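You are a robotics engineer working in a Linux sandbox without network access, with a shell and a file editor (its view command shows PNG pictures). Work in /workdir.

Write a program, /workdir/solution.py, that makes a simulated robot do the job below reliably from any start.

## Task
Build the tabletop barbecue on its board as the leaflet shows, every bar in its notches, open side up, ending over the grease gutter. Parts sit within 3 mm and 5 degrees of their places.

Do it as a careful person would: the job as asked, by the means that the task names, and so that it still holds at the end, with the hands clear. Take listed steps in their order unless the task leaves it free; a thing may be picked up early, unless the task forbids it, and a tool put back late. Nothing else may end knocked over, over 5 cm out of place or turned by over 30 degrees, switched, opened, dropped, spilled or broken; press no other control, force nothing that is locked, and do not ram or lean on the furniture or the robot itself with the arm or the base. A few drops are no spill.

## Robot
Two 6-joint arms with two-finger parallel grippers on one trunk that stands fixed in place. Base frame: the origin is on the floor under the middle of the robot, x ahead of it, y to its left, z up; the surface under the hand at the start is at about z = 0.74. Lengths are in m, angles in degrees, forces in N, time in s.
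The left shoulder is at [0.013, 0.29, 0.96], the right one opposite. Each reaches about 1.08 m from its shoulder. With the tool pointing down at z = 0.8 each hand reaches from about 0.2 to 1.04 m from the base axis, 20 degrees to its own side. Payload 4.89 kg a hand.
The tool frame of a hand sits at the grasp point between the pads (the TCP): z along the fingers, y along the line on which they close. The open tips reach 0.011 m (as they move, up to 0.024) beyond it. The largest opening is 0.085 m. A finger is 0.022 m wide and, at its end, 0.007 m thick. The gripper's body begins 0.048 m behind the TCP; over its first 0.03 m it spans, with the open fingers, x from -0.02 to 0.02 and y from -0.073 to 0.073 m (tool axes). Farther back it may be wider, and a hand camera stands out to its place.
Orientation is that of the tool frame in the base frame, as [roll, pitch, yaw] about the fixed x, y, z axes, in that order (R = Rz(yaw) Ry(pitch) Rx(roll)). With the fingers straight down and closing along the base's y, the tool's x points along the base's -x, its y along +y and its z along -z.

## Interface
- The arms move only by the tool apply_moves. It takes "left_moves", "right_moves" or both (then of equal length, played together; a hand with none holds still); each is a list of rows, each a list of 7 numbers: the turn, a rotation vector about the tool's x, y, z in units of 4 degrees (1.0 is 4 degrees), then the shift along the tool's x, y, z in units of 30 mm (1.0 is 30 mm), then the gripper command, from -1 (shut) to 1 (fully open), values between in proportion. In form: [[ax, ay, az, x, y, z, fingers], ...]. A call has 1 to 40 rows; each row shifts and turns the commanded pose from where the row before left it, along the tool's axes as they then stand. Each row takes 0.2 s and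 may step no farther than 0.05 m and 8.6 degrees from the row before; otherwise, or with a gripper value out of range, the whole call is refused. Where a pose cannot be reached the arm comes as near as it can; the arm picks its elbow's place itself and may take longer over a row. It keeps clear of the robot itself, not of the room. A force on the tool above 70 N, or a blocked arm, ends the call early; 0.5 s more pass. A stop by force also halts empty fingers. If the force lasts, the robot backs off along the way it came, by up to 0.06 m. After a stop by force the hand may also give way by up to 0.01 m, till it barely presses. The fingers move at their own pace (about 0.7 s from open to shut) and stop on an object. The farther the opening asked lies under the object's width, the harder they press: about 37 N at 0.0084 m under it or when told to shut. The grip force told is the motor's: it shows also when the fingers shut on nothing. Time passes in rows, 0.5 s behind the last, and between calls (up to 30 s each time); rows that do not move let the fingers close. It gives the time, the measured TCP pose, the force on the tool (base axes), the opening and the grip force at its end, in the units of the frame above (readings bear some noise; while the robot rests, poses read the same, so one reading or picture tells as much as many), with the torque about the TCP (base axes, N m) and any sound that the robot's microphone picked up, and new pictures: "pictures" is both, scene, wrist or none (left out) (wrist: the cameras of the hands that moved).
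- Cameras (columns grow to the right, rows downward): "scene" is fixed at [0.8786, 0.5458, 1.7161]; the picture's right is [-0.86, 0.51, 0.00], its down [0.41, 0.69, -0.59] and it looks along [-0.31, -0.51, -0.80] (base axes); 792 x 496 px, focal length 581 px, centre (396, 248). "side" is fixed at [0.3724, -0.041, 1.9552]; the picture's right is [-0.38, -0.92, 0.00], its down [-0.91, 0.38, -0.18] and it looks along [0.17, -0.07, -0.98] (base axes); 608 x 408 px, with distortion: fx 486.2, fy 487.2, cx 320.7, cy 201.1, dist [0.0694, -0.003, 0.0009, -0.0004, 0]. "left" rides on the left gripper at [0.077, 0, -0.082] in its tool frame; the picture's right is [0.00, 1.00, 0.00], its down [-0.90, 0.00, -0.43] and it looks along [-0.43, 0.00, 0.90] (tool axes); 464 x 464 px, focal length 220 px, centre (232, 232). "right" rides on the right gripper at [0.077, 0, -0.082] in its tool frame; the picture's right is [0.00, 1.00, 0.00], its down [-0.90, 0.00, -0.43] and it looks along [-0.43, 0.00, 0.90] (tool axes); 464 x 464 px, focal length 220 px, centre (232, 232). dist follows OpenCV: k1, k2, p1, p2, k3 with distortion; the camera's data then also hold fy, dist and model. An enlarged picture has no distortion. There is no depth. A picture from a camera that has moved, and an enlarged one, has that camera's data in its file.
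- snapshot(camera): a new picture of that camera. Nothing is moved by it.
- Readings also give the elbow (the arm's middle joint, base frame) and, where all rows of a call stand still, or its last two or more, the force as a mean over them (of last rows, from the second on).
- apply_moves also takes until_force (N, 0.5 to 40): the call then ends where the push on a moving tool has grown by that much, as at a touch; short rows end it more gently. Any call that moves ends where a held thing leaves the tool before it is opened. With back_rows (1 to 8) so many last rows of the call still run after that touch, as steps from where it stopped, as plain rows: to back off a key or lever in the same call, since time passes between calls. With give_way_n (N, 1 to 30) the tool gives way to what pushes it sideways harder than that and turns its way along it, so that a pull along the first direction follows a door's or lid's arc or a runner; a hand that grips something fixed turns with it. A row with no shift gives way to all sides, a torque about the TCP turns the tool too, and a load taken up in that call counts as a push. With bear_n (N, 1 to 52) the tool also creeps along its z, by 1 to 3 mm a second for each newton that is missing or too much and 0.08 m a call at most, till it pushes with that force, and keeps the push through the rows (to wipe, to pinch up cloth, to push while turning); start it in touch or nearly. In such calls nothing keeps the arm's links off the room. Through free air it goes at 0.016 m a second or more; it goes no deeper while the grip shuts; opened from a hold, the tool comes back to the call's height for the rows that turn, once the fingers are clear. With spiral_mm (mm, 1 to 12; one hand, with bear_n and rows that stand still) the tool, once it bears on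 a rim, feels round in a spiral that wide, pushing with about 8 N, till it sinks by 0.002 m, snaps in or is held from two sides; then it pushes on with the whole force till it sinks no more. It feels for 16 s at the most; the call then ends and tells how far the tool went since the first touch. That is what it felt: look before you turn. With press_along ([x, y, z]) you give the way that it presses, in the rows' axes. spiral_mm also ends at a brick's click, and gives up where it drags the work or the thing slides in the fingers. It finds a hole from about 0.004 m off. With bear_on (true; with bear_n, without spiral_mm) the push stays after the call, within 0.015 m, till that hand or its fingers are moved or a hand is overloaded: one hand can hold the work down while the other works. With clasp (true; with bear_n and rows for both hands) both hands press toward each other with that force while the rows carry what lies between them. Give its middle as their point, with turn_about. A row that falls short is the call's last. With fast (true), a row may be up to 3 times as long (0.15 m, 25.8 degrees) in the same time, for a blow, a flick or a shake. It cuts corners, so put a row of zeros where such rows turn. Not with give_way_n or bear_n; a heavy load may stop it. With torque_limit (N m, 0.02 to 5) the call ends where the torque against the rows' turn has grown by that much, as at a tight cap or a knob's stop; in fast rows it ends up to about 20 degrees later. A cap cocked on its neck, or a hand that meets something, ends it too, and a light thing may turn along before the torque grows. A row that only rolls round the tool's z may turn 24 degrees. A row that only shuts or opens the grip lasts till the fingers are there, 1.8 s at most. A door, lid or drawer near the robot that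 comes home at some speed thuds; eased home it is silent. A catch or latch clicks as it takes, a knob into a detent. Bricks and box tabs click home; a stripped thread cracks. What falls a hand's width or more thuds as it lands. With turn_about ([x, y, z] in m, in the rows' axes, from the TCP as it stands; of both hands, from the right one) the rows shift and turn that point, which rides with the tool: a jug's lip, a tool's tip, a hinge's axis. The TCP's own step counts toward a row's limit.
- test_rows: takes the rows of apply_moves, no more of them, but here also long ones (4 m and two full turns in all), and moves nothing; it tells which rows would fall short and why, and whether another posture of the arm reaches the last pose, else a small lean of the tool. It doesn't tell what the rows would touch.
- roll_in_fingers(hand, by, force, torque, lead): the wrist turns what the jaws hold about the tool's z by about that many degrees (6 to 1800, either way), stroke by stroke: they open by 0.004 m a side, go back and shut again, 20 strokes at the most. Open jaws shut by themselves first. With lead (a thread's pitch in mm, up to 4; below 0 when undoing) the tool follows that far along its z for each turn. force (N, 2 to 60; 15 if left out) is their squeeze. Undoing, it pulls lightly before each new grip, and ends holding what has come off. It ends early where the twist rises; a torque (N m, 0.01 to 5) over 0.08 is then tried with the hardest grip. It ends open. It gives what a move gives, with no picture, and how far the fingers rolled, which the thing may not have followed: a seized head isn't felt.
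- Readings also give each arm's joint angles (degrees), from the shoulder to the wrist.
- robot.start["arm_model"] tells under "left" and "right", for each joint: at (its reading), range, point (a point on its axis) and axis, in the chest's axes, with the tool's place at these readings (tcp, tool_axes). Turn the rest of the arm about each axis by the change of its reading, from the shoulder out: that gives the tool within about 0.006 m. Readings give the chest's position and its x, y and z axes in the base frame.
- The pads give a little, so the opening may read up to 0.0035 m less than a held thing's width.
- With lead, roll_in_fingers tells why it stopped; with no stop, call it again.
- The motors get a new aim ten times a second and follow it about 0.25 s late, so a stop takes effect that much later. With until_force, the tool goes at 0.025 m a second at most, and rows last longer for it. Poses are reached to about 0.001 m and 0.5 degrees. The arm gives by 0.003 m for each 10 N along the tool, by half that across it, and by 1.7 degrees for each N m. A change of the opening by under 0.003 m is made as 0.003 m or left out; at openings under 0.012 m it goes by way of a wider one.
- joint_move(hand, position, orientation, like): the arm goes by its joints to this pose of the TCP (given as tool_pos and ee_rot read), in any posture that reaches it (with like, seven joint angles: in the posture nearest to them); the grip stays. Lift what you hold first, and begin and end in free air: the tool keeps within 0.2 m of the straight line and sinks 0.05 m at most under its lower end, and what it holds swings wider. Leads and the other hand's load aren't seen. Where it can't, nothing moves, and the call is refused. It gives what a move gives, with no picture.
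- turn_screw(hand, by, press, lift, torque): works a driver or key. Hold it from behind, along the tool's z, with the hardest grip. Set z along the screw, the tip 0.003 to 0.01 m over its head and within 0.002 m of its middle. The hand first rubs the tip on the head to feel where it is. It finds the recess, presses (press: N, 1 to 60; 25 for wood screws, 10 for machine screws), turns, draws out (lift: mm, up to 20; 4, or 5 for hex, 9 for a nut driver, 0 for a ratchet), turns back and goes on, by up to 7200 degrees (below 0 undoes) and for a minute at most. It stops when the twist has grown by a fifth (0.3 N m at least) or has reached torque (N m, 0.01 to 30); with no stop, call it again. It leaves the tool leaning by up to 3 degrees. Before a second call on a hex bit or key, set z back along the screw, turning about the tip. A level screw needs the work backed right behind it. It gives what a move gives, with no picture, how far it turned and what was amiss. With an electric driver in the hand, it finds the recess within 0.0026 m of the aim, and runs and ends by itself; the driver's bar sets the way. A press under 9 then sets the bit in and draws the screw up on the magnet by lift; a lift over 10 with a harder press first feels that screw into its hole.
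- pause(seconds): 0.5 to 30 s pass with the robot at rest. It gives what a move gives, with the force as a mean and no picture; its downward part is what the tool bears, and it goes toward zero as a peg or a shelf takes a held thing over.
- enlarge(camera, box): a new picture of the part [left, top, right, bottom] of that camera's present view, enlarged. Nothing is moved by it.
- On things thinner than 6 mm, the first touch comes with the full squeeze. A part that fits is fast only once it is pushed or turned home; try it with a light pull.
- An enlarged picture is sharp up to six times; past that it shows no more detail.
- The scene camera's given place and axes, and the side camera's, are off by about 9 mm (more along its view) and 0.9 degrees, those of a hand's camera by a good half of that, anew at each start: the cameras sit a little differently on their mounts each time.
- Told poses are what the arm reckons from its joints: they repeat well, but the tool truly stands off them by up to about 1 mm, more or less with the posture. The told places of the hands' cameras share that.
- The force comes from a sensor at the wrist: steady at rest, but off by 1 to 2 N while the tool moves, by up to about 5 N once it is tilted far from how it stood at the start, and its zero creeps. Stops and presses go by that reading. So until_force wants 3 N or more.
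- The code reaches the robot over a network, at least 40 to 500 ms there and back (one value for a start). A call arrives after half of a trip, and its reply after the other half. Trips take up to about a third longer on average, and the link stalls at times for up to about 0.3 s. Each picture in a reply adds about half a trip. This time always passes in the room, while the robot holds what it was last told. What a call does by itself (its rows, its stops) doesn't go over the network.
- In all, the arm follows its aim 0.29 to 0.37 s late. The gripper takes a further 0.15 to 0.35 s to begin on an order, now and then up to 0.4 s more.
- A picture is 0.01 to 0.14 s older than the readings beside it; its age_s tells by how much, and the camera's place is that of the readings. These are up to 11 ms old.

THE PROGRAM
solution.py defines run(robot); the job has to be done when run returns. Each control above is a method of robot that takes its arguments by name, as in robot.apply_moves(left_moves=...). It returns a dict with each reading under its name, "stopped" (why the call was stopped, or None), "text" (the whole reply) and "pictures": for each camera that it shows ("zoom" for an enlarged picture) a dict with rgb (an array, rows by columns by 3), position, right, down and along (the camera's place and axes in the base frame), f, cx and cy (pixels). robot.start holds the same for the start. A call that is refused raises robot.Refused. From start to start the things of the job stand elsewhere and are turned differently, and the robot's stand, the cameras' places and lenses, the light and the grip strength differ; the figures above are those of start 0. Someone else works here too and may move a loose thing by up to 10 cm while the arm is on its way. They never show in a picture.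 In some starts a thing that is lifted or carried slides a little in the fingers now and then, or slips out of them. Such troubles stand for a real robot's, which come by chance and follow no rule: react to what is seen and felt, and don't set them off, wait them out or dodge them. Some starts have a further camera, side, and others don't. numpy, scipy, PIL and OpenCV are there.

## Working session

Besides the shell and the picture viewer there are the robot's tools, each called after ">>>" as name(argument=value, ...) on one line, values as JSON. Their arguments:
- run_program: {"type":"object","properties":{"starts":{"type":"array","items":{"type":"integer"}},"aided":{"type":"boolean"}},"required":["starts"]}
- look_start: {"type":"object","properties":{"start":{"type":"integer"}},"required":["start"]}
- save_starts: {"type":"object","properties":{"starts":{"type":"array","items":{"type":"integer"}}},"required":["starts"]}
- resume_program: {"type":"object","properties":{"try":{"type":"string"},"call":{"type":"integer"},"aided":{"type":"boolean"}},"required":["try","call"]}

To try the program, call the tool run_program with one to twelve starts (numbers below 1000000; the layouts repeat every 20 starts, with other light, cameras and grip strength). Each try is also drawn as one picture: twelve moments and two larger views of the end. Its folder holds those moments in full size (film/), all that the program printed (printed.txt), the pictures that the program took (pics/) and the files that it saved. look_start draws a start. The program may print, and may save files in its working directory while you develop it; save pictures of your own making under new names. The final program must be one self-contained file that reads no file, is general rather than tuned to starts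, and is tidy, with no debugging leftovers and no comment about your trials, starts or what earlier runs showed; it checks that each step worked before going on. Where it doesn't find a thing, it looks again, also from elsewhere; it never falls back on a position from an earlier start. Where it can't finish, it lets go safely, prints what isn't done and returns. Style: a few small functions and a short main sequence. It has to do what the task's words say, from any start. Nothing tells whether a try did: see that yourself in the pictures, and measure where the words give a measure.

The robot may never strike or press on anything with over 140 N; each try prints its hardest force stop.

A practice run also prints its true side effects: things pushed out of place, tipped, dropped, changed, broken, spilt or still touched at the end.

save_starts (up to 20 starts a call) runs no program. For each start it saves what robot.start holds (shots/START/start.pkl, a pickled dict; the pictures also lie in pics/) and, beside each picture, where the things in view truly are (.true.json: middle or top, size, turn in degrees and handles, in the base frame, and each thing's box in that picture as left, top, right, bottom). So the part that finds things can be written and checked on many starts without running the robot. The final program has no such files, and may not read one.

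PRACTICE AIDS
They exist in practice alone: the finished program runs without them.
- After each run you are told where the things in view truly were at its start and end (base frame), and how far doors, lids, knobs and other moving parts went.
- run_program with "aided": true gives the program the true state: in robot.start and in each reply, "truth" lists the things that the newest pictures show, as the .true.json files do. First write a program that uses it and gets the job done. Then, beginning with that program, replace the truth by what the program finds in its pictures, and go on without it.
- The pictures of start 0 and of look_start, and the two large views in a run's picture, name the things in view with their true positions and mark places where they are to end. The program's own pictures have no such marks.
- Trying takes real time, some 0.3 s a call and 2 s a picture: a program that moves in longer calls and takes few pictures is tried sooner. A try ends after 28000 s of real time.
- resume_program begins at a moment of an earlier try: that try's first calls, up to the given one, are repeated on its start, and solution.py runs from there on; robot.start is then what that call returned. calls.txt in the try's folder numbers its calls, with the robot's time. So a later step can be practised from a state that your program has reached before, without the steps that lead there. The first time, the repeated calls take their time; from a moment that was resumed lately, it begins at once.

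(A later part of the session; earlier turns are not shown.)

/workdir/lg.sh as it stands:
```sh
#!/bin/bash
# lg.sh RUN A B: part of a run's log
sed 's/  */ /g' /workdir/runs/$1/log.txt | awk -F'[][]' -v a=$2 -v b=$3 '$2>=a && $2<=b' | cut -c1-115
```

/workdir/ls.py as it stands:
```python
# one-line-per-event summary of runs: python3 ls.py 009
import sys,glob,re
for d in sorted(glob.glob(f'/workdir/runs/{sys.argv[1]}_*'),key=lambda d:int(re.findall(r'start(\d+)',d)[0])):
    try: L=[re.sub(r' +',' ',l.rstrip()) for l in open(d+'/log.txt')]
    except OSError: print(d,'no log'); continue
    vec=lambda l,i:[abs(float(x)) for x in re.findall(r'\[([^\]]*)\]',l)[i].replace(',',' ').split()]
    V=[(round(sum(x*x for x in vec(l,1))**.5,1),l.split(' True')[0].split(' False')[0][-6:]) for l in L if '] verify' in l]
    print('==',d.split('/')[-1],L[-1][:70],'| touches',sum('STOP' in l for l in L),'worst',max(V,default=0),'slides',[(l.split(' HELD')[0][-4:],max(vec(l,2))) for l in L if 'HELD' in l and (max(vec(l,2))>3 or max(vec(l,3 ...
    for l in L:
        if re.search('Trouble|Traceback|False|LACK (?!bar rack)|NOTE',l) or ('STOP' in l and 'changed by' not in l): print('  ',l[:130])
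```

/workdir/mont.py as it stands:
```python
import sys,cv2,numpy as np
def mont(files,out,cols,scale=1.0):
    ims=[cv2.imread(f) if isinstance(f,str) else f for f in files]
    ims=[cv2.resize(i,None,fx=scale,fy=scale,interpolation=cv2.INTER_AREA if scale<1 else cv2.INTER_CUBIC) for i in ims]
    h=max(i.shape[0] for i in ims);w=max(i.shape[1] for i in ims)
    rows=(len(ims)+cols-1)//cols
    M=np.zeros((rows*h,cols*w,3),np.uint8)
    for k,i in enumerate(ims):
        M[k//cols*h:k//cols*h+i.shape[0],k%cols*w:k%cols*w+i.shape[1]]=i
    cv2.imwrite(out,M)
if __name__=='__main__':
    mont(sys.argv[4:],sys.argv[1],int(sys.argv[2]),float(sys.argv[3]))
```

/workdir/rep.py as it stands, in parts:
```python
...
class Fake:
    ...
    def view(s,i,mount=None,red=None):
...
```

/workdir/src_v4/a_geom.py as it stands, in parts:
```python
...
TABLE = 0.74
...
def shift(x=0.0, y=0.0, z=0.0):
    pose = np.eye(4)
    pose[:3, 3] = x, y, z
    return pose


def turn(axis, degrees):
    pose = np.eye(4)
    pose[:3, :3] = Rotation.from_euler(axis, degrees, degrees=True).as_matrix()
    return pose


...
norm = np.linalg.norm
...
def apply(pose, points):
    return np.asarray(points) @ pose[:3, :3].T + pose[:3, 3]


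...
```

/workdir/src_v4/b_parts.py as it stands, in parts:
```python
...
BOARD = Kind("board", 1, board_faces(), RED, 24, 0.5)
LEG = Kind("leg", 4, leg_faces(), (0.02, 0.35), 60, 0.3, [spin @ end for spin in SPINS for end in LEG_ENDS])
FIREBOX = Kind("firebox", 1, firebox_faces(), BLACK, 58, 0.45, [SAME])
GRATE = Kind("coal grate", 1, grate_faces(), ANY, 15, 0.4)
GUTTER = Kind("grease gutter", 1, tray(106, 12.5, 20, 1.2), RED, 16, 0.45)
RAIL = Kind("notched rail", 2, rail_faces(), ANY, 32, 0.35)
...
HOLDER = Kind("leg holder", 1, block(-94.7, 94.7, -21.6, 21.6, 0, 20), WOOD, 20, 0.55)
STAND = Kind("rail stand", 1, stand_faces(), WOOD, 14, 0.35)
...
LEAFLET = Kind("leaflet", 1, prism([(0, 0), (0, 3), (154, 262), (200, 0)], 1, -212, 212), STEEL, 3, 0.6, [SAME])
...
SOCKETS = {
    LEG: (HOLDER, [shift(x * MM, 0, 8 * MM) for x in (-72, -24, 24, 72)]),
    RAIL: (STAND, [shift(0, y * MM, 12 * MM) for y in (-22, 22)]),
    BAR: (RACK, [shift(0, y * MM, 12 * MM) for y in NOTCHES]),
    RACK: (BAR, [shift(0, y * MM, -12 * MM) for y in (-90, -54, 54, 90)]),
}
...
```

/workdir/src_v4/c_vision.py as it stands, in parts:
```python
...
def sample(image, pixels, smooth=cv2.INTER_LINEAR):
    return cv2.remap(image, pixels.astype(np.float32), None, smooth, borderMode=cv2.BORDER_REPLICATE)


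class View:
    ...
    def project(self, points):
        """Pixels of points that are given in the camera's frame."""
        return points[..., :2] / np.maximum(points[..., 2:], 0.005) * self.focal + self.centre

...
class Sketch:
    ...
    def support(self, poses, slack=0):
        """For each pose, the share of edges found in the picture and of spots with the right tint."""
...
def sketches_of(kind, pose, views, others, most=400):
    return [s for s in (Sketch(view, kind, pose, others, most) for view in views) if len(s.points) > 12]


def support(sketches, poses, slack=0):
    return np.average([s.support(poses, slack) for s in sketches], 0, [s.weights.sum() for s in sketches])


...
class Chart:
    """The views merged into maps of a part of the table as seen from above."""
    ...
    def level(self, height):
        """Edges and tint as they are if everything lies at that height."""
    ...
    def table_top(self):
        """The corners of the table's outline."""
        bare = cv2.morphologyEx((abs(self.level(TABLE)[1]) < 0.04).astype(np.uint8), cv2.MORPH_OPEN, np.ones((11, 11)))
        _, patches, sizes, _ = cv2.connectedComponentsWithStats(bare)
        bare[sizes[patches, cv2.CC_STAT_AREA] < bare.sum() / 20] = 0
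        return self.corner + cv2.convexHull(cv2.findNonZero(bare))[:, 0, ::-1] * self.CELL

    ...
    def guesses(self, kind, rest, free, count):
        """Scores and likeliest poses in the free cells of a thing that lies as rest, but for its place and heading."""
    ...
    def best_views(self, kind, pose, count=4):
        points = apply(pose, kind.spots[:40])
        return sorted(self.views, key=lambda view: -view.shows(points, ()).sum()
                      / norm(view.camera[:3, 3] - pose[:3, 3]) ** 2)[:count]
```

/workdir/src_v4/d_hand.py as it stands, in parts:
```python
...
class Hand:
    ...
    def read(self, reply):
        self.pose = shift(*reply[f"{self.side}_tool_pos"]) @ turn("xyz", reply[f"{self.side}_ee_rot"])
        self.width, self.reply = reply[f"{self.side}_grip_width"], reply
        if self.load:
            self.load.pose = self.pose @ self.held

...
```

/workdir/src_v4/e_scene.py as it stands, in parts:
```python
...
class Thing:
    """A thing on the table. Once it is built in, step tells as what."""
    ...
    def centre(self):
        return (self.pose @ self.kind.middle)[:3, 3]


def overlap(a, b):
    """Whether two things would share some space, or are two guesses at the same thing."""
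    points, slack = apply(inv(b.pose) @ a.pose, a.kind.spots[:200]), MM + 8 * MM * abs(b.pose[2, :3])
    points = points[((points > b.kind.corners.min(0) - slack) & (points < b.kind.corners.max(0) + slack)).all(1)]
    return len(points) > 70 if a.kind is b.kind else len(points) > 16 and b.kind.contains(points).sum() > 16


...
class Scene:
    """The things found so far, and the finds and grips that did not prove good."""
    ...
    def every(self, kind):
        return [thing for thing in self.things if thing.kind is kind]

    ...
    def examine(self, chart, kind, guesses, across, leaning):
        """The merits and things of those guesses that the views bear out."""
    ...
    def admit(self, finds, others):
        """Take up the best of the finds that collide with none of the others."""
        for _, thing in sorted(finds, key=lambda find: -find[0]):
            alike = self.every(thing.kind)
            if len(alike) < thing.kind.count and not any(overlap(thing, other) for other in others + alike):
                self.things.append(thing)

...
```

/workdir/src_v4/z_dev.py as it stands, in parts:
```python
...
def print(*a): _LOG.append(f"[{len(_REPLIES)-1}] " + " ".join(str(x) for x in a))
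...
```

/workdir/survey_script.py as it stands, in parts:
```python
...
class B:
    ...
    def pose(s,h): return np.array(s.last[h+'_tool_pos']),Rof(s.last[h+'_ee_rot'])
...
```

>>> run_program(starts=[40,41,42,43,44,45,46,47,48,49,50,51], aided=true)

```text
start 40: the program ran to its end; ended at 841 s after 292 calls; force stops 0; side effects: none; picture: runs/015_start40/film.png
truly, at the start (base frame, m): grill board middle [0.499, -0.048, 0.752], turned -82.0 degrees; grill leg middle [0.749, 0.29, 0.781], turned -73.0 degrees; grill leg middle [0.762, 0.244, 0.781], turned -73.0 degrees; grill leg middle [0.776, 0.198, 0.781], turned -73.0 degrees; grill leg middle [0.79, 0.152, 0.781], turned -73.0 degrees; black firebox middle [0.53, 0.32, 0.769], turned -70.0 degrees; coal grate middle [0.761, -0.031, 0.759], turned -95.0 degrees; notched rail middle [0.621, -0.547, 0.769], turned -25.0 degrees; notched rail middle [0.602, -0.587, 0.769], turned -25.0 degrees; grill bar middle [0.625, -0.271, 0.76], turned -92.0 degrees; grill bar middle [0.624, -0.307, 0.76], turned -92.0 degrees; grill bar middle [0.623, -0.343, 0.76], turned -92.0 degrees; grill bar middle [0.622, -0.379, 0.76], turned -92.0 degrees; grill bar middle [0.621, -0.415, 0.76], turned -92.0 degrees; grill bar middle [0.62, -0.451, 0.76], turned -92.0 degrees; copper grease gutter middle [0.827, -0.418, 0.75], turned 126.0 degrees
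truly, at the end (base frame, m): grill board middle [0.499, -0.048, 0.752], turned -82.0 degrees; grill leg middle [0.422, 0.068, 0.785], turned -81.0 degrees; grill leg middle [0.541, 0.085, 0.785], turned -82.0 degrees; grill leg middle [0.457, -0.182, 0.785], turned -81.0 degrees; grill leg middle [0.576, -0.165, 0.785], turned -82.0 degrees; black firebox middle [0.484, -0.05, 0.835], turned -82.0 degrees; coal grate middle [0.5, -0.048, 0.829], turned -82.0 degrees; notched rail middle [0.448, -0.054, 0.857], turned 98.0 degrees; notched rail middle [0.551, -0.04, 0.861], turned 98.0 degrees; grill bar middle [0.479, 0.042, 0.877], turned -82.0 degrees; grill bar middle [0.484, 0.006, 0.877], turned -82.0 degrees; grill bar middle [0.489, -0.029, 0.877], turned -82.0 degrees; grill bar middle [0.494, -0.065, 0.877], turned -82.0 degrees; grill bar middle [0.499, -0.102, 0.877], turned -82.0 degrees; grill bar middle [0.504, -0.137, 0.877], turned -82.0 degrees; copper grease gutter middle [0.404, -0.061, 0.842], turned -82.0 degrees
[292] The barbecue is built. 293 cpu 118

start 41: the program ran to its end; ended at 997 s after 288 calls; force stops 0; side effects: none; picture: runs/015_start41/film.png
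truly, at the start (base frame, m): grill board middle [0.521, 0.014, 0.752], turned -92.0 degrees; grill leg middle [0.875, 0.383, 0.781], turned -119.0 degrees; grill leg middle [0.852, 0.341, 0.781], turned -119.0 degrees; grill leg middle [0.828, 0.299, 0.781], turned -119.0 degrees; grill leg middle [0.805, 0.257, 0.781], turned -119.0 degrees; black firebox middle [0.464, 0.331, 0.769], turned -168.0 degrees; coal grate middle [0.743, 0.093, 0.759], turned -94.0 degrees; notched rail middle [0.601, -0.464, 0.769], turned 7.0 degrees; notched rail middle [0.607, -0.507, 0.769], turned 7.0 degrees; grill bar middle [0.725, -0.208, 0.759], turned -89.0 degrees; grill bar middle [0.645, -0.246, 0.76], turned -90.0 degrees; grill bar middle [0.491, -0.281, 0.748], turned 18.0 degrees; grill bar middle [0.645, -0.318, 0.76], turned -90.0 degrees; grill bar middle [0.619, -0.594, 0.748], turned -104.0 degrees; grill bar middle [0.645, -0.39, 0.76], turned -90.0 degrees; copper grease gutter middle [0.814, -0.397, 0.75], turned 100.0 degrees
truly, at the end (base frame, m): grill board middle [0.521, 0.014, 0.752], turned -92.0 degrees; grill leg middle [0.465, 0.142, 0.785], turned -158.0 degrees; grill leg middle [0.585, 0.139, 0.785], turned -123.0 degrees; grill leg middle [0.457, -0.109, 0.785], turned -156.0 degrees; grill leg middle [0.577, -0.114, 0.785], turned 177.0 degrees; black firebox middle [0.536, 0.014, 0.835], turned 88.0 degrees; coal grate middle [0.522, 0.015, 0.829], turned -92.0 degrees; notched rail middle [0.573, 0.013, 0.857], turned 89.0 degrees; notched rail middle [0.469, 0.017, 0.861], turned 88.0 degrees; grill bar middle [0.529, -0.004, 0.877], turned -92.0 degrees; grill bar middle [0.527, -0.076, 0.877], turned -92.0 degrees; grill bar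 middle [0.528, -0.039, 0.877], turned 88.0 degrees; grill bar middle [0.529, 0.032, 0.877], turned -92.0 degrees; grill bar middle [0.531, 0.105, 0.877], turned -92.0 degrees; grill bar middle [0.531, 0.068, 0.877], turned -92.0 degrees; copper grease gutter middle [0.617, 0.012, 0.842], turned -92.0 degrees
[288] The barbecue is built. 289 cpu 115

start 42: the program ran to its end; ended at 919 s after 288 calls; force stops 0; side effects: none; picture: runs/015_start42/film.png
truly, at the start (base frame, m): grill board middle [0.558, 0.009, 0.752], turned -89.0 degrees; grill leg middle [0.795, 0.344, 0.781], turned -106.0 degrees; grill leg middle [0.781, 0.298, 0.781], turned -106.0 degrees; grill leg middle [0.768, 0.252, 0.781], turned -106.0 degrees; grill leg middle [0.754, 0.206, 0.781], turned -106.0 degrees; black firebox middle [0.529, 0.347, 0.769], turned -97.0 degrees; coal grate middle [0.765, 0.0, 0.759], turned -90.0 degrees; notched rail middle [0.691, -0.463, 0.769], turned -1.0 degrees; notched rail middle [0.69, -0.507, 0.769], turned -1.0 degrees; grill bar middle [0.604, -0.203, 0.76], turned -99.0 degrees; grill bar middle [0.598, -0.238, 0.76], turned -99.0 degrees; grill bar middle [0.593, -0.274, 0.76], turned -99.0 degrees; grill bar middle [0.588, -0.309, 0.76], turned -99.0 degrees; grill bar middle [0.582, -0.345, 0.76], turned -99.0 degrees; grill bar middle [0.627, -0.593, 0.748], turned -63.0 degrees; copper grease gutter middle [0.841, -0.268, 0.75], turned 21.0 degrees
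truly, at the end (base frame, m): grill board middle [0.558, 0.009, 0.752], turned -89.0 degrees; grill leg middle [0.496, 0.134, 0.785], turned -149.0 degrees; grill leg middle [0.616, 0.137, 0.785], turned -151.0 degrees; grill leg middle [0.502, -0.118, 0.785], turned -149.0 degrees; grill leg middle [0.622, -0.116, 0.785], turned -153.0 degrees; black firebox middle [0.575, 0.01, 0.835], turned 91.0 degrees; coal grate middle [0.559, 0.01, 0.829], turned -89.0 degrees; notched rail middle [0.612, 0.009, 0.857], turned 91.0 degrees; notched rail middle [0.507, 0.008, 0.861], turned 91.0 degrees; grill bar middle [0.57, -0.082, 0.877], turned -89.0 degrees; grill bar middle [0.568, -0.045, 0.877], turned -89.0 degrees; grill bar middle [0.567, -0.009, 0.877], turned -89.0 degrees; grill bar middle [0.567, 0.026, 0.877], turned -89.0 degrees; grill bar middle [0.566, 0.062, 0.877], turned -89.0 degrees; grill bar middle [0.564, 0.099, 0.877], turned -89.0 degrees; copper grease gutter middle [0.656, 0.013, 0.842], turned 91.0 degrees
[288] The barbecue is built. 289 cpu 113

start 43: the program ran to its end; ended at 1127 s after 411 calls; force stops 0; side effects: none; picture: runs/015_start43/film.png
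truly, at the start (base frame, m): grill board middle [0.641, -0.11, 0.752], turned -99.0 degrees; grill leg middle [0.832, 0.281, 0.781], turned -72.0 degrees; grill leg middle [0.846, 0.236, 0.781], turned -72.0 degrees; grill leg middle [0.861, 0.19, 0.781], turned -72.0 degrees; grill leg middle [0.876, 0.144, 0.781], turned -72.0 degrees; black firebox middle [0.613, 0.238, 0.769], turned -175.0 degrees; coal grate middle [0.865, -0.1, 0.759], turned -90.0 degrees; notched rail middle [0.701, -0.592, 0.769], turned 30.0 degrees; notched rail middle [0.723, -0.63, 0.769], turned 30.0 degrees; grill bar middle [0.727, -0.311, 0.76], turned -89.0 degrees; grill bar middle [0.728, -0.347, 0.76], turned -89.0 degrees; grill bar middle [0.728, -0.383, 0.76], turned -89.0 degrees; grill bar middle [0.728, -0.419, 0.76], turned -89.0 degrees; grill bar middle [0.729, -0.455, 0.76], turned -89.0 degrees; grill bar middle [0.729, -0.491, 0.76], turned -89.0 degrees; copper grease gutter middle [0.885, -0.431, 0.75], turned -73.0 degrees
truly, at the end (base frame, m): grill board middle [0.641, -0.11, 0.752], turned -99.0 degrees; grill leg middle [0.601, 0.024, 0.785], turned -68.0 degrees; grill leg middle [0.72, 0.005, 0.785], turned -38.0 degrees; grill leg middle [0.501, 0.037, 0.748], turned 86.0 degrees; grill leg middle [0.681, -0.243, 0.785], turned -99.0 degrees; black firebox middle [0.656, -0.113, 0.835], turned 81.0 degrees; coal grate middle [0.641, -0.11, 0.829], turned -99.0 degrees; notched rail middle [0.692, -0.119, 0.857], turned 81.0 degrees; notched rail middle [0.589, -0.102, 0.861], turned 81.0 degrees; grill bar middle [0.633, -0.201, 0.877], turned -99.0 degrees; grill bar middle [0.638, -0.165, 0.877], turned -99.0 degrees; grill bar middle [0.645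, -0.129, 0.877], turned -99.0 degrees; grill bar middle [0.65, -0.093, 0.877], turned -99.0 degrees; grill bar middle [0.655, -0.058, 0.877], turned -99.0 degrees; grill bar middle [0.663, -0.022, 0.877], turned -99.0 degrees; copper grease gutter middle [0.735, -0.126, 0.842], turned 81.0 degrees
[411] The barbecue is built. 412 cpu 161

start 44: the program ran to its end; ended at 933 s after 288 calls; force stops 0; side effects: none; picture: runs/015_start44/film.png
truly, at the start (base frame, m): grill board middle [0.499, 0.01, 0.752], turned 175.0 degrees; grill leg middle [0.798, 0.359, 0.781], turned -95.0 degrees; grill leg middle [0.793, 0.311, 0.781], turned -95.0 degrees; grill leg middle [0.789, 0.263, 0.781], turned -95.0 degrees; grill leg middle [0.784, 0.216, 0.781], turned -95.0 degrees; black firebox middle [0.554, 0.281, 0.769], turned -170.0 degrees; coal grate middle [0.76, 0.008, 0.759], turned -88.0 degrees; notched rail middle [0.575, -0.518, 0.769], turned 31.0 degrees; notched rail middle [0.598, -0.556, 0.769], turned 31.0 degrees; grill bar middle [0.649, -0.195, 0.76], turned -92.0 degrees; grill bar middle [0.648, -0.231, 0.76], turned -92.0 degrees; grill bar middle [0.5, -0.238, 0.748], turned -165.0 degrees; grill bar middle [0.645, -0.303, 0.76], turned -92.0 degrees; grill bar middle [0.644, -0.339, 0.76], turned -92.0 degrees; grill bar middle [0.643, -0.375, 0.76], turned -92.0 degrees; copper grease gutter middle [0.817, -0.301, 0.75], turned -84.0 degrees
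truly, at the end (base frame, m): grill board middle [0.499, 0.01, 0.752], turned 175.0 degrees; grill leg middle [0.368, -0.039, 0.785], turned -125.0 degrees; grill leg middle [0.38, 0.081, 0.785], turned -156.0 degrees; grill leg middle [0.619, -0.062, 0.785], turned -95.0 degrees; grill leg middle [0.631, 0.058, 0.785], turned -157.0 degrees; black firebox middle [0.501, 0.024, 0.835], turned 175.0 degrees; coal grate middle [0.499, 0.008, 0.829], turned 175.0 degrees; notched rail middle [0.505, 0.06, 0.857], turned -5.0 degrees; notched rail middle [0.496, -0.044, 0.861], turned -5.0 degrees; grill bar middle [0.591, 0.008, 0.877], turned -5.0 degrees; grill bar middle [0.555, 0.011, 0.877], turned -5.0 degrees; grill bar middle [0.519, 0.014, 0.877], turned -5.0 degrees; grill bar middle [0.483, 0.017, 0.877], turned -6.0 degrees; grill bar middle [0.448, 0.021, 0.877], turned -5.0 degrees; grill bar middle [0.411, 0.025, 0.877], turned -5.0 degrees; copper grease gutter middle [0.508, 0.104, 0.842], turned 175.0 degrees
[288] The barbecue is built. 289 cpu 111

start 45: the program ran to its end; ended at 913 s after 288 calls; force stops 0; side effects: none; picture: runs/015_start45/film.png
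truly, at the start (base frame, m): grill board middle [0.503, 0.088, 0.752], turned -87.0 degrees; grill leg middle [0.787, 0.394, 0.781], turned -79.0 degrees; grill leg middle [0.796, 0.347, 0.781], turned -79.0 degrees; grill leg middle [0.806, 0.3, 0.781], turned -79.0 degrees; grill leg middle [0.815, 0.253, 0.781], turned -79.0 degrees; black firebox middle [0.598, 0.472, 0.769], turned -93.0 degrees; coal grate middle [0.746, 0.051, 0.759], turned -87.0 degrees; notched rail middle [0.548, -0.395, 0.769], turned 7.0 degrees; notched rail middle [0.553, -0.438, 0.769], turned 7.0 degrees; grill bar middle [0.611, -0.116, 0.76], turned -93.0 degrees; grill bar middle [0.609, -0.152, 0.76], turned -93.0 degrees; grill bar middle [0.607, -0.188, 0.76], turned -93.0 degrees; grill bar middle [0.605, -0.224, 0.76], turned -93.0 degrees; grill bar middle [0.603, -0.26, 0.76], turned -93.0 degrees; grill bar middle [0.601, -0.296, 0.76], turned -93.0 degrees; copper grease gutter middle [0.786, -0.197, 0.75], turned -98.0 degrees
truly, at the end (base frame, m): grill board middle [0.503, 0.088, 0.752], turned -87.0 degrees; grill leg middle [0.437, 0.211, 0.785], turned -87.0 degrees; grill leg middle [0.557, 0.216, 0.785], turned -118.0 degrees; grill leg middle [0.449, -0.041, 0.785], turned -86.0 degrees; grill leg middle [0.569, -0.035, 0.785], turned -148.0 degrees; black firebox middle [0.519, 0.088, 0.835], turned 93.0 degrees; coal grate middle [0.504, 0.087, 0.829], turned -87.0 degrees; notched rail middle [0.556, 0.089, 0.857], turned 93.0 degrees; notched rail middle [0.452, 0.084, 0.861], turned 93.0 degrees; grill bar middle [0.517, -0.003, 0.877], turned -87.0 degrees; grill bar middle [0.514, 0.033, 0.877], turned -87.0 degrees; grill bar middle [0.512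, 0.07, 0.877], turned -87.0 degrees; grill bar middle [0.511, 0.105, 0.877], turned -87.0 degrees; grill bar middle [0.508, 0.141, 0.877], turned -87.0 degrees; grill bar middle [0.506, 0.178, 0.877], turned -87.0 degrees; copper grease gutter middle [0.6, 0.092, 0.842], turned -87.0 degrees
[288] The barbecue is built. 289 cpu 120

start 46: the program ran to its end; ended at 2626 s after 563 calls; force stops 0; side effects: none; picture: runs/015_start46/film.png
truly, at the start (base frame, m): grill board middle [0.573, 0.139, 0.752], turned -93.0 degrees; grill leg middle [0.861, 0.49, 0.781], turned -68.0 degrees; grill leg middle [0.879, 0.445, 0.781], turned -68.0 degrees; grill leg middle [0.897, 0.4, 0.781], turned -68.0 degrees; grill leg middle [0.915, 0.356, 0.781], turned -68.0 degrees; black firebox middle [0.627, 0.484, 0.769], turned -8.0 degrees; coal grate middle [0.787, 0.116, 0.759], turned -92.0 degrees; notched rail middle [0.562, -0.376, 0.769], turned -13.0 degrees; notched rail middle [0.552, -0.419, 0.769], turned -13.0 degrees; grill bar middle [0.667, -0.116, 0.76], turned -55.0 degrees; grill bar middle [0.688, -0.145, 0.76], turned -55.0 degrees; grill bar middle [0.709, -0.175, 0.76], turned -55.0 degrees; grill bar middle [0.73, -0.204, 0.76], turned -55.0 degrees; grill bar middle [0.751, -0.234, 0.76], turned -55.0 degrees; grill bar middle [0.771, -0.263, 0.76], turned -55.0 degrees; copper grease gutter middle [0.947, -0.258, 0.75], turned 107.0 degrees
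truly, at the end (base frame, m): grill board middle [0.573, 0.139, 0.752], turned -93.0 degrees; grill leg middle [0.861, 0.49, 0.781], turned -68.0 degrees; grill leg middle [0.879, 0.445, 0.781], turned -68.0 degrees; grill leg middle [0.897, 0.4, 0.781], turned -68.0 degrees; grill leg middle [0.915, 0.356, 0.781], turned -68.0 degrees; black firebox middle [0.627, 0.484, 0.769], turned -8.0 degrees; coal grate middle [0.787, 0.116, 0.759], turned -92.0 degrees; notched rail middle [0.562, -0.376, 0.769], turned -13.0 degrees; notched rail middle [0.552, -0.419, 0.769], turned -13.0 degrees; grill bar middle [0.667, -0.116, 0.76], turned -55.0 degrees; grill bar middle [0.688, -0.145, 0.76], turned -55.0 degrees; grill bar middle [0.709, -0.175, 0.76], turned -55.0 degrees; grill bar middle [0.73, -0.204, 0.76], turned -55.0 degrees; grill bar middle [0.751, -0.234, 0.76], turned -55.0 degrees; grill bar middle [0.771, -0.263, 0.76], turned -55.0 degrees; copper grease gutter middle [0.947, -0.258, 0.75], turned 107.0 degrees
[563] Not done: leg, leg, leg, leg, firebox, coal  564 cpu 1168

start 47: the program ran to its end; ended at 874 s after 288 calls; force stops 0; side effects: none; picture: runs/015_start47/film.png
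truly, at the start (base frame, m): grill board middle [0.538, 0.086, 0.752], turned -12.0 degrees; grill leg middle [0.763, 0.432, 0.781], turned -87.0 degrees; grill leg middle [0.766, 0.384, 0.781], turned -87.0 degrees; grill leg middle [0.768, 0.337, 0.781], turned -87.0 degrees; grill leg middle [0.771, 0.289, 0.781], turned -87.0 degrees; black firebox middle [0.557, 0.425, 0.769], turned -169.0 degrees; coal grate middle [0.814, 0.058, 0.759], turned -92.0 degrees; notched rail middle [0.658, -0.427, 0.769], turned 12.0 degrees; notched rail middle [0.667, -0.47, 0.769], turned 12.0 degrees; grill bar middle [0.719, -0.165, 0.76], turned -85.0 degrees; grill bar middle [0.736, -0.104, 0.748], turned 93.0 degrees; grill bar middle [0.725, -0.237, 0.76], turned -85.0 degrees; grill bar middle [0.729, -0.273, 0.76], turned -85.0 degrees; grill bar middle [0.732, -0.308, 0.76], turned -85.0 degrees; grill bar middle [0.556, -0.248, 0.748], turned -9.0 degrees; copper grease gutter middle [0.896, -0.319, 0.75], turned -98.0 degrees
truly, at the end (base frame, m): grill board middle [0.538, 0.086, 0.752], turned -12.0 degrees; grill leg middle [0.402, 0.054, 0.785], turned -132.0 degrees; grill leg middle [0.428, 0.171, 0.785], turned -132.0 degrees; grill leg middle [0.648, 0.0, 0.785], turned -72.0 degrees; grill leg middle [0.674, 0.117, 0.785], turned -73.0 degrees; black firebox middle [0.542, 0.1, 0.835], turned 167.0 degrees; coal grate middle [0.538, 0.086, 0.829], turned -13.0 degrees; notched rail middle [0.551, 0.136, 0.857], turned -13.0 degrees; notched rail middle [0.528, 0.034, 0.861], turned -13.0 degrees; grill bar middle [0.594, 0.082, 0.877], turned -12.0 degrees; grill bar middle [0.629, 0.073, 0.877], turned 168.0 degrees; grill bar middle [0.523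, 0.096, 0.877], turned -12.0 degrees; grill bar middle [0.488, 0.103, 0.877], turned -12.0 degrees; grill bar middle [0.453, 0.112, 0.877], turned -12.0 degrees; grill bar middle [0.558, 0.089, 0.877], turned -12.0 degrees; copper grease gutter middle [0.559, 0.178, 0.842], turned 167.0 degrees
[288] The barbecue is built. 289 cpu 113

start 48: the program ran to its end; ended at 1108 s after 334 calls; force stops 0; side effects: none; picture: runs/015_start48/film.png
truly, at the start (base frame, m): grill board middle [0.449, 0.054, 0.752], turned 5.0 degrees; grill leg middle [0.794, 0.431, 0.781], turned -81.0 degrees; grill leg middle [0.801, 0.384, 0.781], turned -81.0 degrees; grill leg middle [0.809, 0.336, 0.781], turned -81.0 degrees; grill leg middle [0.816, 0.289, 0.781], turned -81.0 degrees; black firebox middle [0.572, 0.376, 0.769], turned 143.0 degrees; coal grate middle [0.727, 0.008, 0.759], turned -94.0 degrees; notched rail middle [0.609, -0.435, 0.769], turned 13.0 degrees; notched rail middle [0.62, -0.478, 0.769], turned 13.0 degrees; grill bar middle [0.631, -0.15, 0.76], turned -94.0 degrees; grill bar middle [0.629, -0.186, 0.76], turned -94.0 degrees; grill bar middle [0.579, -0.578, 0.748], turned 75.0 degrees; grill bar middle [0.625, -0.258, 0.76], turned -94.0 degrees; grill bar middle [0.623, -0.294, 0.76], turned -94.0 degrees; grill bar middle [0.62, -0.329, 0.76], turned -94.0 degrees; copper grease gutter middle [0.893, -0.355, 0.75], turned -106.0 degrees
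truly, at the end (base frame, m): grill board middle [0.449, 0.054, 0.752], turned 5.0 degrees; grill leg middle [0.57, 0.124, 0.785], turned -115.0 degrees; grill leg middle [0.58, 0.004, 0.785], turned -79.0 degrees; grill leg middle [0.319, 0.104, 0.785], turned -85.0 degrees; grill leg middle [0.329, -0.016, 0.785], turned -175.0 degrees; black firebox middle [0.448, 0.069, 0.835], turned -176.0 degrees; coal grate middle [0.449, 0.054, 0.829], turned -176.0 degrees; notched rail middle [0.446, 0.106, 0.857], turned 5.0 degrees; notched rail middle [0.454, 0.002, 0.861], turned 4.0 degrees; grill bar middle [0.539, 0.068, 0.877], turned 4.0 degrees; grill bar middle [0.503, 0.065, 0.877], turned 4.0 degrees; grill bar middle [0.359, 0.055, 0.877], turned -175.0 degrees; grill bar middle [0.467, 0.063, 0.877], turned 5.0 degrees; grill bar middle [0.432, 0.06, 0.877], turned 4.0 degrees; grill bar middle [0.395, 0.057, 0.877], turned 5.0 degrees; copper grease gutter middle [0.441, 0.149, 0.842], turned -176.0 degrees
[334] The barbecue is built. 335 cpu 136

start 49: the program ran to its end; ended at 970 s after 315 calls; force stops 0; side effects: none; picture: runs/015_start49/film.png
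truly, at the start (base frame, m): grill board middle [0.499, 0.05, 0.752], turned -102.0 degrees; grill leg middle [0.693, 0.512, 0.781], turned -86.0 degrees; grill leg middle [0.696, 0.464, 0.781], turned -86.0 degrees; grill leg middle [0.699, 0.416, 0.781], turned -86.0 degrees; grill leg middle [0.702, 0.368, 0.781], turned -86.0 degrees; black firebox middle [0.53, 0.418, 0.769], turned -87.0 degrees; coal grate middle [0.749, 0.073, 0.759], turned -84.0 degrees; notched rail middle [0.63, -0.413, 0.769], turned 0.0 degrees; notched rail middle [0.63, -0.457, 0.769], turned 0.0 degrees; grill bar middle [0.631, -0.17, 0.76], turned -93.0 degrees; grill bar middle [0.629, -0.206, 0.76], turned -93.0 degrees; grill bar middle [0.502, -0.291, 0.748], turned 178.0 degrees; grill bar middle [0.625, -0.278, 0.76], turned -93.0 degrees; grill bar middle [0.623, -0.314, 0.76], turned -93.0 degrees; grill bar middle [0.609, -0.524, 0.748], turned -77.0 degrees; copper grease gutter middle [0.85, -0.298, 0.75], turned -126.0 degrees
truly, at the end (base frame, m): grill board middle [0.499, 0.05, 0.752], turned -102.0 degrees; grill leg middle [0.468, 0.186, 0.785], turned -133.0 degrees; grill leg middle [0.585, 0.16, 0.785], turned -133.0 degrees; grill leg middle [0.413, -0.06, 0.785], turned -166.0 degrees; grill leg middle [0.53, -0.085, 0.785], turned -102.0 degrees; black firebox middle [0.485, 0.053, 0.835], turned -102.0 degrees; coal grate middle [0.499, 0.05, 0.829], turned -103.0 degrees; notched rail middle [0.449, 0.061, 0.857], turned 78.0 degrees; notched rail middle [0.551, 0.039, 0.861], turned 78.0 degrees; grill bar middle [0.51, 0.141, 0.877], turned -102.0 degrees; grill bar middle [0.502, 0.105, 0.877], turned -102.0 degrees; grill bar middle [0.495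, 0.07, 0.877], turned 78.0 degrees; grill bar middle [0.488, 0.035, 0.877], turned -102.0 degrees; grill bar middle [0.48, 0.0, 0.877], turned -102.0 degrees; grill bar middle [0.472, -0.036, 0.877], turned -103.0 degrees; copper grease gutter middle [0.406, 0.07, 0.842], turned -102.0 degrees
[315] The barbecue is built. 316 cpu 147

start 50: the program ran to its end; ended at 1010 s after 301 calls; force stops 0; side effects: none; picture: runs/015_start50/film.png
truly, at the start (base frame, m): grill board middle [0.561, 0.114, 0.752], turned -115.0 degrees; grill leg middle [0.954, 0.445, 0.781], turned -104.0 degrees; grill leg middle [0.942, 0.399, 0.781], turned -104.0 degrees; grill leg middle [0.93, 0.352, 0.781], turned -104.0 degrees; grill leg middle [0.919, 0.306, 0.781], turned -104.0 degrees; black firebox middle [0.701, 0.535, 0.769], turned -70.0 degrees; coal grate middle [0.836, 0.144, 0.759], turned -92.0 degrees; notched rail middle [0.766, -0.425, 0.769], turned 3.0 degrees; notched rail middle [0.768, -0.469, 0.769], turned 3.0 degrees; grill bar middle [0.77, -0.113, 0.76], turned -95.0 degrees; grill bar middle [0.767, -0.149, 0.76], turned -95.0 degrees; grill bar middle [0.764, -0.185, 0.76], turned -95.0 degrees; grill bar middle [0.761, -0.221, 0.76], turned -95.0 degrees; grill bar middle [0.758, -0.257, 0.76], turned -95.0 degrees; grill bar middle [0.604, -0.233, 0.748], turned 174.0 degrees; copper grease gutter middle [0.9, -0.274, 0.75], turned 95.0 degrees
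truly, at the end (base frame, m): grill board middle [0.561, 0.114, 0.752], turned -115.0 degrees; grill leg middle [0.559, 0.254, 0.785], turned -115.0 degrees; grill leg middle [0.669, 0.203, 0.785], turned -115.0 degrees; grill leg middle [0.454, 0.025, 0.785], turned -145.0 degrees; grill leg middle [0.562, -0.025, 0.785], turned -145.0 degrees; black firebox middle [0.548, 0.12, 0.835], turned -115.0 degrees; coal grate middle [0.561, 0.113, 0.829], turned -114.0 degrees; notched rail middle [0.515, 0.135, 0.857], turned 65.0 degrees; notched rail middle [0.609, 0.092, 0.861], turned 65.0 degrees; grill bar middle [0.592, 0.199, 0.877], turned -115.0 degrees; grill bar middle [0.578, 0.166, 0.877], turned -115.0 degrees; grill bar middle [0.547, 0.101, 0.877], turned -115.0 degrees; grill bar middle [0.532, 0.068, 0.877], turned -115.0 degrees; grill bar middle [0.517, 0.036, 0.877], turned -115.0 degrees; grill bar middle [0.562, 0.133, 0.877], turned 65.0 degrees; copper grease gutter middle [0.475, 0.153, 0.842], turned 65.0 degrees
[301] The barbecue is built. 302 cpu 115

start 51: the program ran to its end; ended at 955 s after 316 calls; force stops 0; side effects: none; picture: runs/015_start51/film.png
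truly, at the start (base frame, m): grill board middle [0.65, -0.05, 0.752], turned -90.0 degrees; grill leg middle [0.87, 0.246, 0.781], turned -84.0 degrees; grill leg middle [0.875, 0.199, 0.781], turned -84.0 degrees; grill leg middle [0.88, 0.151, 0.781], turned -84.0 degrees; grill leg middle [0.885, 0.103, 0.781], turned -84.0 degrees; black firebox middle [0.702, 0.336, 0.769], turned 80.0 degrees; coal grate middle [0.86, -0.073, 0.759], turned -85.0 degrees; notched rail middle [0.747, -0.54, 0.769], turned 5.0 degrees; notched rail middle [0.751, -0.584, 0.769], turned 5.0 degrees; grill bar middle [0.728, -0.241, 0.76], turned -89.0 degrees; grill bar middle [0.729, -0.277, 0.76], turned -89.0 degrees; grill bar middle [0.59, -0.314, 0.748], turned -174.0 degrees; grill bar middle [0.731, -0.349, 0.76], turned -89.0 degrees; grill bar middle [0.732, -0.385, 0.76], turned -89.0 degrees; grill bar middle [0.733, -0.421, 0.76], turned -89.0 degrees; copper grease gutter middle [0.978, -0.344, 0.75], turned -28.0 degrees
truly, at the end (base frame, m): grill board middle [0.65, -0.05, 0.752], turned -90.0 degrees; grill leg middle [0.59, 0.076, 0.785], turned -120.0 degrees; grill leg middle [0.71, 0.076, 0.785], turned -90.0 degrees; grill leg middle [0.59, -0.176, 0.785], turned -58.0 degrees; grill leg middle [0.71, -0.177, 0.785], turned -90.0 degrees; black firebox middle [0.665, -0.05, 0.835], turned 90.0 degrees; coal grate middle [0.65, -0.05, 0.829], turned -90.0 degrees; notched rail middle [0.702, -0.051, 0.857], turned 90.0 degrees; notched rail middle [0.598, -0.052, 0.861], turned 90.0 degrees; grill bar middle [0.659, -0.142, 0.877], turned -90.0 degrees; grill bar middle [0.658, -0.106, 0.877], turned -90.0 degrees; grill bar middle [0.658, -0.07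, 0.877], turned -90.0 degrees; grill bar middle [0.658, -0.033, 0.877], turned -90.0 degrees; grill bar middle [0.658, 0.003, 0.877], turned -90.0 degrees; grill bar middle [0.658, 0.039, 0.877], turned -90.0 degrees; copper grease gutter middle [0.747, -0.05, 0.842], turned 90.0 degrees
[316] The barbecue is built. 317 cpu 152
```

```bash
cd /workdir; cat > lsq.sh <<'EOF'
#!/bin/bash
python3 /workdir/ls.py $1 | grep -v "dropped on purpose\|Traceback" | cut -c1-125 | awk '{k=$0; sub(/^ *\[[0-9]+\]/,"",k); if(/^==/){delete s}; if(s[k]++<2) print}'
EOF
chmod +x lsq.sh; ./lsq.sh 015
```

```text
== 015_start40 [292] The barbecue is built. | touches 6 worst (2.3, 'll bar') slides []
== 015_start41 [288] The barbecue is built. | touches 7 worst (1.7, 'll bar') slides [(' bar', 1.5)]
== 015_start42 [288] The barbecue is built. | touches 2 worst (2.0, 'll bar') slides [(' leg', 1.2), ('rail', 6.5)]
== 015_start43 [411] The barbecue is built. | touches 15 worst (2.5, 'll bar') slides [(' leg', 0.9), (' leg', 0.4), ('rail',
   [84] Trouble: the leg does not go in
   [176] fit leg False [0.15, 0.08] [0. 0. 0.] [ 0. 0. -0.]
   [176] verify leg False [-0. 0. 0.] 0.0
   [176] Trouble: the leg does not sit in its place
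   [183] NOTE plan leg ('left', 3.0, 16, 'direct')
   [247] STOP stopped in row 7 (right hand): the held thing left the tool; the comma [[0.6, 0.1, -0.3]]
   [247] Trouble: the grease gutter slipped out of the fingers
== 015_start44 [288] The barbecue is built. | touches 3 worst (1.5, 'll bar') slides []
== 015_start45 [288] The barbecue is built. | touches 2 worst (1.9, 'll bar') slides []
== 015_start46 [563] Not done: leg, leg, leg, leg, firebox, coal grate, grease gutter | touches 0 worst 0 slides []
   [25] LACK leaflet 1
   [25] LACK leg holder 1
   [25] LACK leg 4
   [42] LACK leg holder 1
   [42] LACK leg 3
   [42] NOTE plan leg ('left', 0.0, 66, 'regrip')
   [48] Trouble: the fingers did not close on the leg
   [57] LACK leg 4
   [76] Trouble: no leg is to be had
   [94] Trouble: no leg is to be had
== 015_start47 [288] The barbecue is built. | touches 5 worst (2.1, 'll bar') slides []
== 015_start48 [334] The barbecue is built. | touches 8 worst (2.5, 'gutter') slides [(' leg', 12.9)]
   [169] verify grease gutter False [ 2.4 -0.8 -0. ] 0.4
   [169] Trouble: the grease gutter does not sit in its place
== 015_start49 [315] The barbecue is built. | touches 4 worst (1.8, 'll bar') slides [(' leg', 11.0), ('rate', 4.7)]
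   [137] fit grease gutter False [0.82, 0.28] [0. 0. 0.] [ 0. 0. -0.]
   [137] Trouble: the grease gutter is not where it was
   [232] STOP stopped in row 9 (right hand): the held thing left the tool; the comma [[-0.2, 0.1, -0.6]]
   [232] Trouble: the grill bar slipped out of the fingers
== 015_start50 [301] The barbecue is built. | touches 3 worst (1.4, 'irebox') slides []
== 015_start51 [316] The barbecue is built. | touches 5 worst (2.1, 'll bar') slides []
   [120] STOP stopped in row 9 (right hand): the held thing left the tool; the comma [[-0.6, 0.0, 0.1]]
   [120] Trouble: the coal grate slipped out of the fingers
   [234] STOP stopped in row 5 (right hand): the held thing left the tool; the comma [[-0.2, 0.4, -0.2]]
   [234] Trouble: the grill bar slipped out of the fingers
```

```bash
cd /workdir && ./lg.sh 015_start46 0 42 | grep -v "grill bar"; cat > t19.py <<'EOF'
from rep import *
from builtins import print
F=Fake(sys.argv[1]); C=[i for i,r in enumerate(F.R) if r['pictures'] and i][:16]; V=[F.view(c) for c in C]; ch=Chart(V); T=ch.table_top(); print(T.min(0),T.max(0),V[0].hand.table_redness,V[-1].hand.table_redness)
t=ch.level(TABLE)[1]; im=cv2.applyColorMap(np.clip(t*640+128,0,255).astype(np.uint8),cv2.COLORMAP_JET); cv2.polylines(im,[np.rint((T-ch.corner)/ch.CELL).astype(np.int32)[:,::-1]],True,(0,0,0),2)
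im=im[::-1,::-1]; cv2.imwrite('v/a.png',np.hstack([im,cv2.resize(np.clip(V[3].image[...,::-1],0,255).astype(np.uint8),(400,400))]))
EOF
python3 t19.py 015_start46
```

```text
[25] LACK leaflet 1
[25] found firebox [0.63 0.5 0.769] -8 0 0.7
[25] found coal grate [0.788 0.117 0.759] 88 0 0.67
[25] LACK leg holder 1
[25] LACK leg 4
[25] found rail stand [ 0.557 -0.398 0.753] 168 0 0.46
[25] found notched rail [ 0.562 -0.376 0.769] 167 0 0.55
[25] found notched rail [ 0.552 -0.419 0.769] 167 0 0.49
[25] found grease gutter [ 0.947 -0.258 0.75 ] 107 0 0.76
[25] found bar rack [ 0.719 -0.189 0.749] 35 0 0.34
[42] fit firebox True [0.74, 0.8, 0.73, 0.7] [0.1 0.2 0. ] [0. 0. 0.1]
[42] fit coal grate True [0.6, 0.62, 0.68, 0.67] [-0.3 -0.5 0. ] [0. 0. 0.]
[42] fit rail stand True [0.53, 0.49, 0.61, 0.56] [-0.6 -0.9 -0. ] [ 0. 0. -0.4]
[42] fit notched rail True [0.54, 0.57, 0.56, 0.5] [ 0.1 -0.6 -0. ] [0. 0. 0.]
[42] fit notched rail True [0.48, 0.51, 0.45, 0.4] [-0.4 -0.5 0. ] [0. 0. 0.4]
[42] fit grease gutter True [0.75, 0.76, 0.74, 0.77] [ 0.1 -2.4 0. ] [ 0. 0. -0.5]
[42] fit bar rack True [0.52, 0.61, 0.52, 0.47] [ 0.5 -0.8 0. ] [ 0. 0. -0.1]
[42] found leaflet [ 0.506 -0.8 0.871] 90 0 0.63
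[42] LACK leg holder 1
[42] found leg [ 0.92 -0.01 0.748] 91 90 0.6
[42] LACK leg 3
[42] NOTE plan leg ('left', 0.0, 66, 'regrip')
[ 0.29   -0.5975] [1.125 0.795] -0.035 -0.074999996
```

View /workdir/v/a.png

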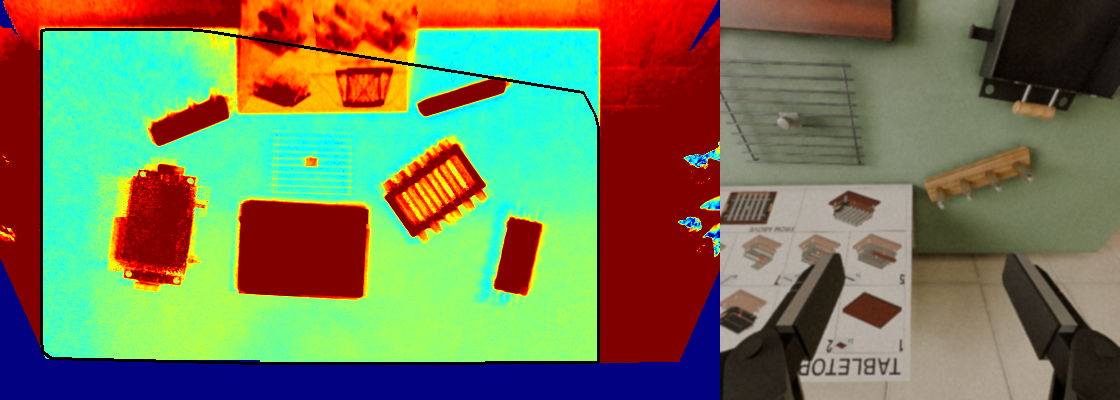

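```bash
cd /workdir && cat > t20.py <<'EOF'
# top candidates per kind in recorded surveys: edges, tint share, median tint
from rep import *
from builtins import print
for d in sorted(sum((glob.glob('runs/'+g) for g in sys.argv[1:]),[])):
    F=Fake(d[5:]); C=[i for i,r in enumerate(F.R) if r['pictures'] and i][:16]; V=[F.view(c) for c in C]
    b=[t for c in [0]+C for t in F.R[c].get('truth') or [] if t['name']=='grill board'][0]
    sc=Scene(); sc.things=[Thing(BOARD,shift(*b['centre'][:2],TABLE)@turn('z',b['yaw']))]; ch=Chart(V); sc.table=ch.table_top(); out=[]
    for k in [LEAFLET,FIREBOX,GRATE,HOLDER,LEG,STAND,RAIL,GUTTER]:
        sure,k.sure=k.sure,0.05; h,so=SOCKETS.get(k,(None,[])); G=[t.pose@x for t in sc.every(h) for x in so]
        E=sorted(sc.examine(ch,k,G or sc.guesses(ch,k,False),4 if G else 7,False),key=lambda e:-e[0]); k.sure=sure
        E=[e for e in E if G or not any(overlap(e[1],o) for o in sc.things)]; t=E[k.count-1][1]; W=ch.best_views(*t); S=sketches_of(*t,W,sc.things); e,ti=support(S,t.pose[None],1)[:,0]
        tv=np.concatenate([sample(s.view.redness,s.view.project(apply(s.seen,s.spots))[None])[0]-s.view.hand.table_redness for s in S if len(s.spots)])
        rival=max([m for m,x in E[k.count:] if norm(x.centre-t.centre)>0.03]+[0]); sc.admit(E,[])
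        out.append(f'{k.name[-4:]} {100*e:.0f}*{100*ti:.0f}({100*np.median(tv):.0f})>{100*rival:.0f}')
    print(d[5:].replace('_start',':'),round(V[3].image[:200].mean()),' '.join(out),flush=True)
EOF
(python3 t20.py '015_start4[0-5]' > /tmp/a.txt 2>&1 &); python3 t20.py '015_start4[6-9]' '015_start5?'; sleep 10; cat /tmp/a.txt
```

```text
015:40 118 flet 72*92(8)>51 ebox 74*95(21)>31 rate 66*100(5)>0 lder 76*89(32)>48 leg 48*100(15)>0 tand 46*82(45)>0 rail 47*100(12)>0 tter 73*98(76)>25Traceback (most recent call last):
  File "/workdir/t20.py", line 11, in <module>
    E=[e for e in E if G or not any(overlap(e[1],o) for o in sc.things)]; t=E[k.count-1][1]; W=ch.best_views(*t); S=sketches_of(*t,W,sc.things); e,ti=support(S,t.pose[None],1)[:,0]
                                                                            ~^^^^^^^^^^^
IndexError: list index out of range
```

```bash
cd /workdir && python3 - <<'EOF'
s=open('t20.py').read()
s=s.replace("for o in sc.things)]; t=E[k.count-1][1];","for o in sc.things)]\n        if len(E)<k.count: out.append(k.name+' none'); continue\n        t=E[k.count-1][1];").replace(">{100*rival:.0f}')",">{100*rival:.0f}'+(str(t.centre[:2].round(2)) if '46' in d else ''))")
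open('t20.py','w').write(s)
EOF
python3 t20.py '015_start4[6-9]'; cat /tmp/a.txt
```

```text
015:46 91 flet 22*20(1)>0[ 0.53 -0.4 ] ebox 69*94(21)>0[0.63 0.5 ] rate 67*100(0)>0[0.79 0.12] lder 65*93(33)>0[0.89 0.42] leg 38*100(9)>0[0.88 0.45] rail stand none notched rail none tter 76*93(77)>30[ 0.95 -0.26]
015:47 102 flet 71*88(10)>47 ebox 73*95(23)>0 rate 70*100(2)>0 lder 77*94(36)>45 leg 43*97(17)>0 tand 47*82(40)>0 rail 50*100(14)>0 tter 74*90(87)>20
015:48 184 flet 71*92(9)>48 ebox 72*95(18)>20 rate 67*100(2)>0 lder 66*88(27)>41 leg 37*100(10)>0 tand 54*83(40)>19 rail 52*100(10)>0 tter 77*94(82)>27
015:49 145 flet 74*91(8)>53 ebox 76*94(20)>35 rate 70*100(4)>0 lder 80*92(32)>46 leg 48*91(11)>0 tand 53*87(40)>0 rail 56*100(13)>0 tter 83*96(78)>25
015:40 118 flet 72*92(8)>51 ebox 74*95(21)>31 rate 66*100(5)>0 lder 76*89(32)>48 leg 48*100(15)>0 tand 46*82(45)>0 rail 47*100(12)>0 tter 73*98(76)>25
015:41 149 flet 72*92(9)>47 ebox 71*97(18)>24 rate 65*100(0)>0 lder 67*85(31)>43 leg 44*99(8)>0 tand 46*78(38)>0 rail 49*100(9)>0 tter 69*93(81)>31
015:42 139 flet 66*74(7)>42 ebox 72*92(21)>37 rate 73*100(4)>0 lder 76*91(31)>56 leg 45*98(11)>0 tand 59*88(45)>0 rail 57*100(13)>0 tter 75*97(79)>26
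015:43 118 flet 79*89(9)>60 ebox 71*97(18)>28 rate 64*100(-2)>56 lder 60*83(26)>37 leg 41*97(9)>0 tand 46*75(34)>0 rail 52*100(7)>0 tter 73*88(75)>20
015:44 115 flet 72*86(11)>46 ebox 74*96(20)>34 rate 73*100(4)>0 lder 72*90(35)>47 leg 46*100(13)>0 tand 51*80(39)>15 rail 59*100(11)>0 tter 76*97(84)>33
015:45 107 flet 81*91(11)>46 ebox 73*89(19)>0 rate 67*100(0)>0 lder 72*90(34)>42 leg 43*99(14)>0 tand 51*82(36)>21 rail 51*100(11)>0 tter 73*97(76)>34
```

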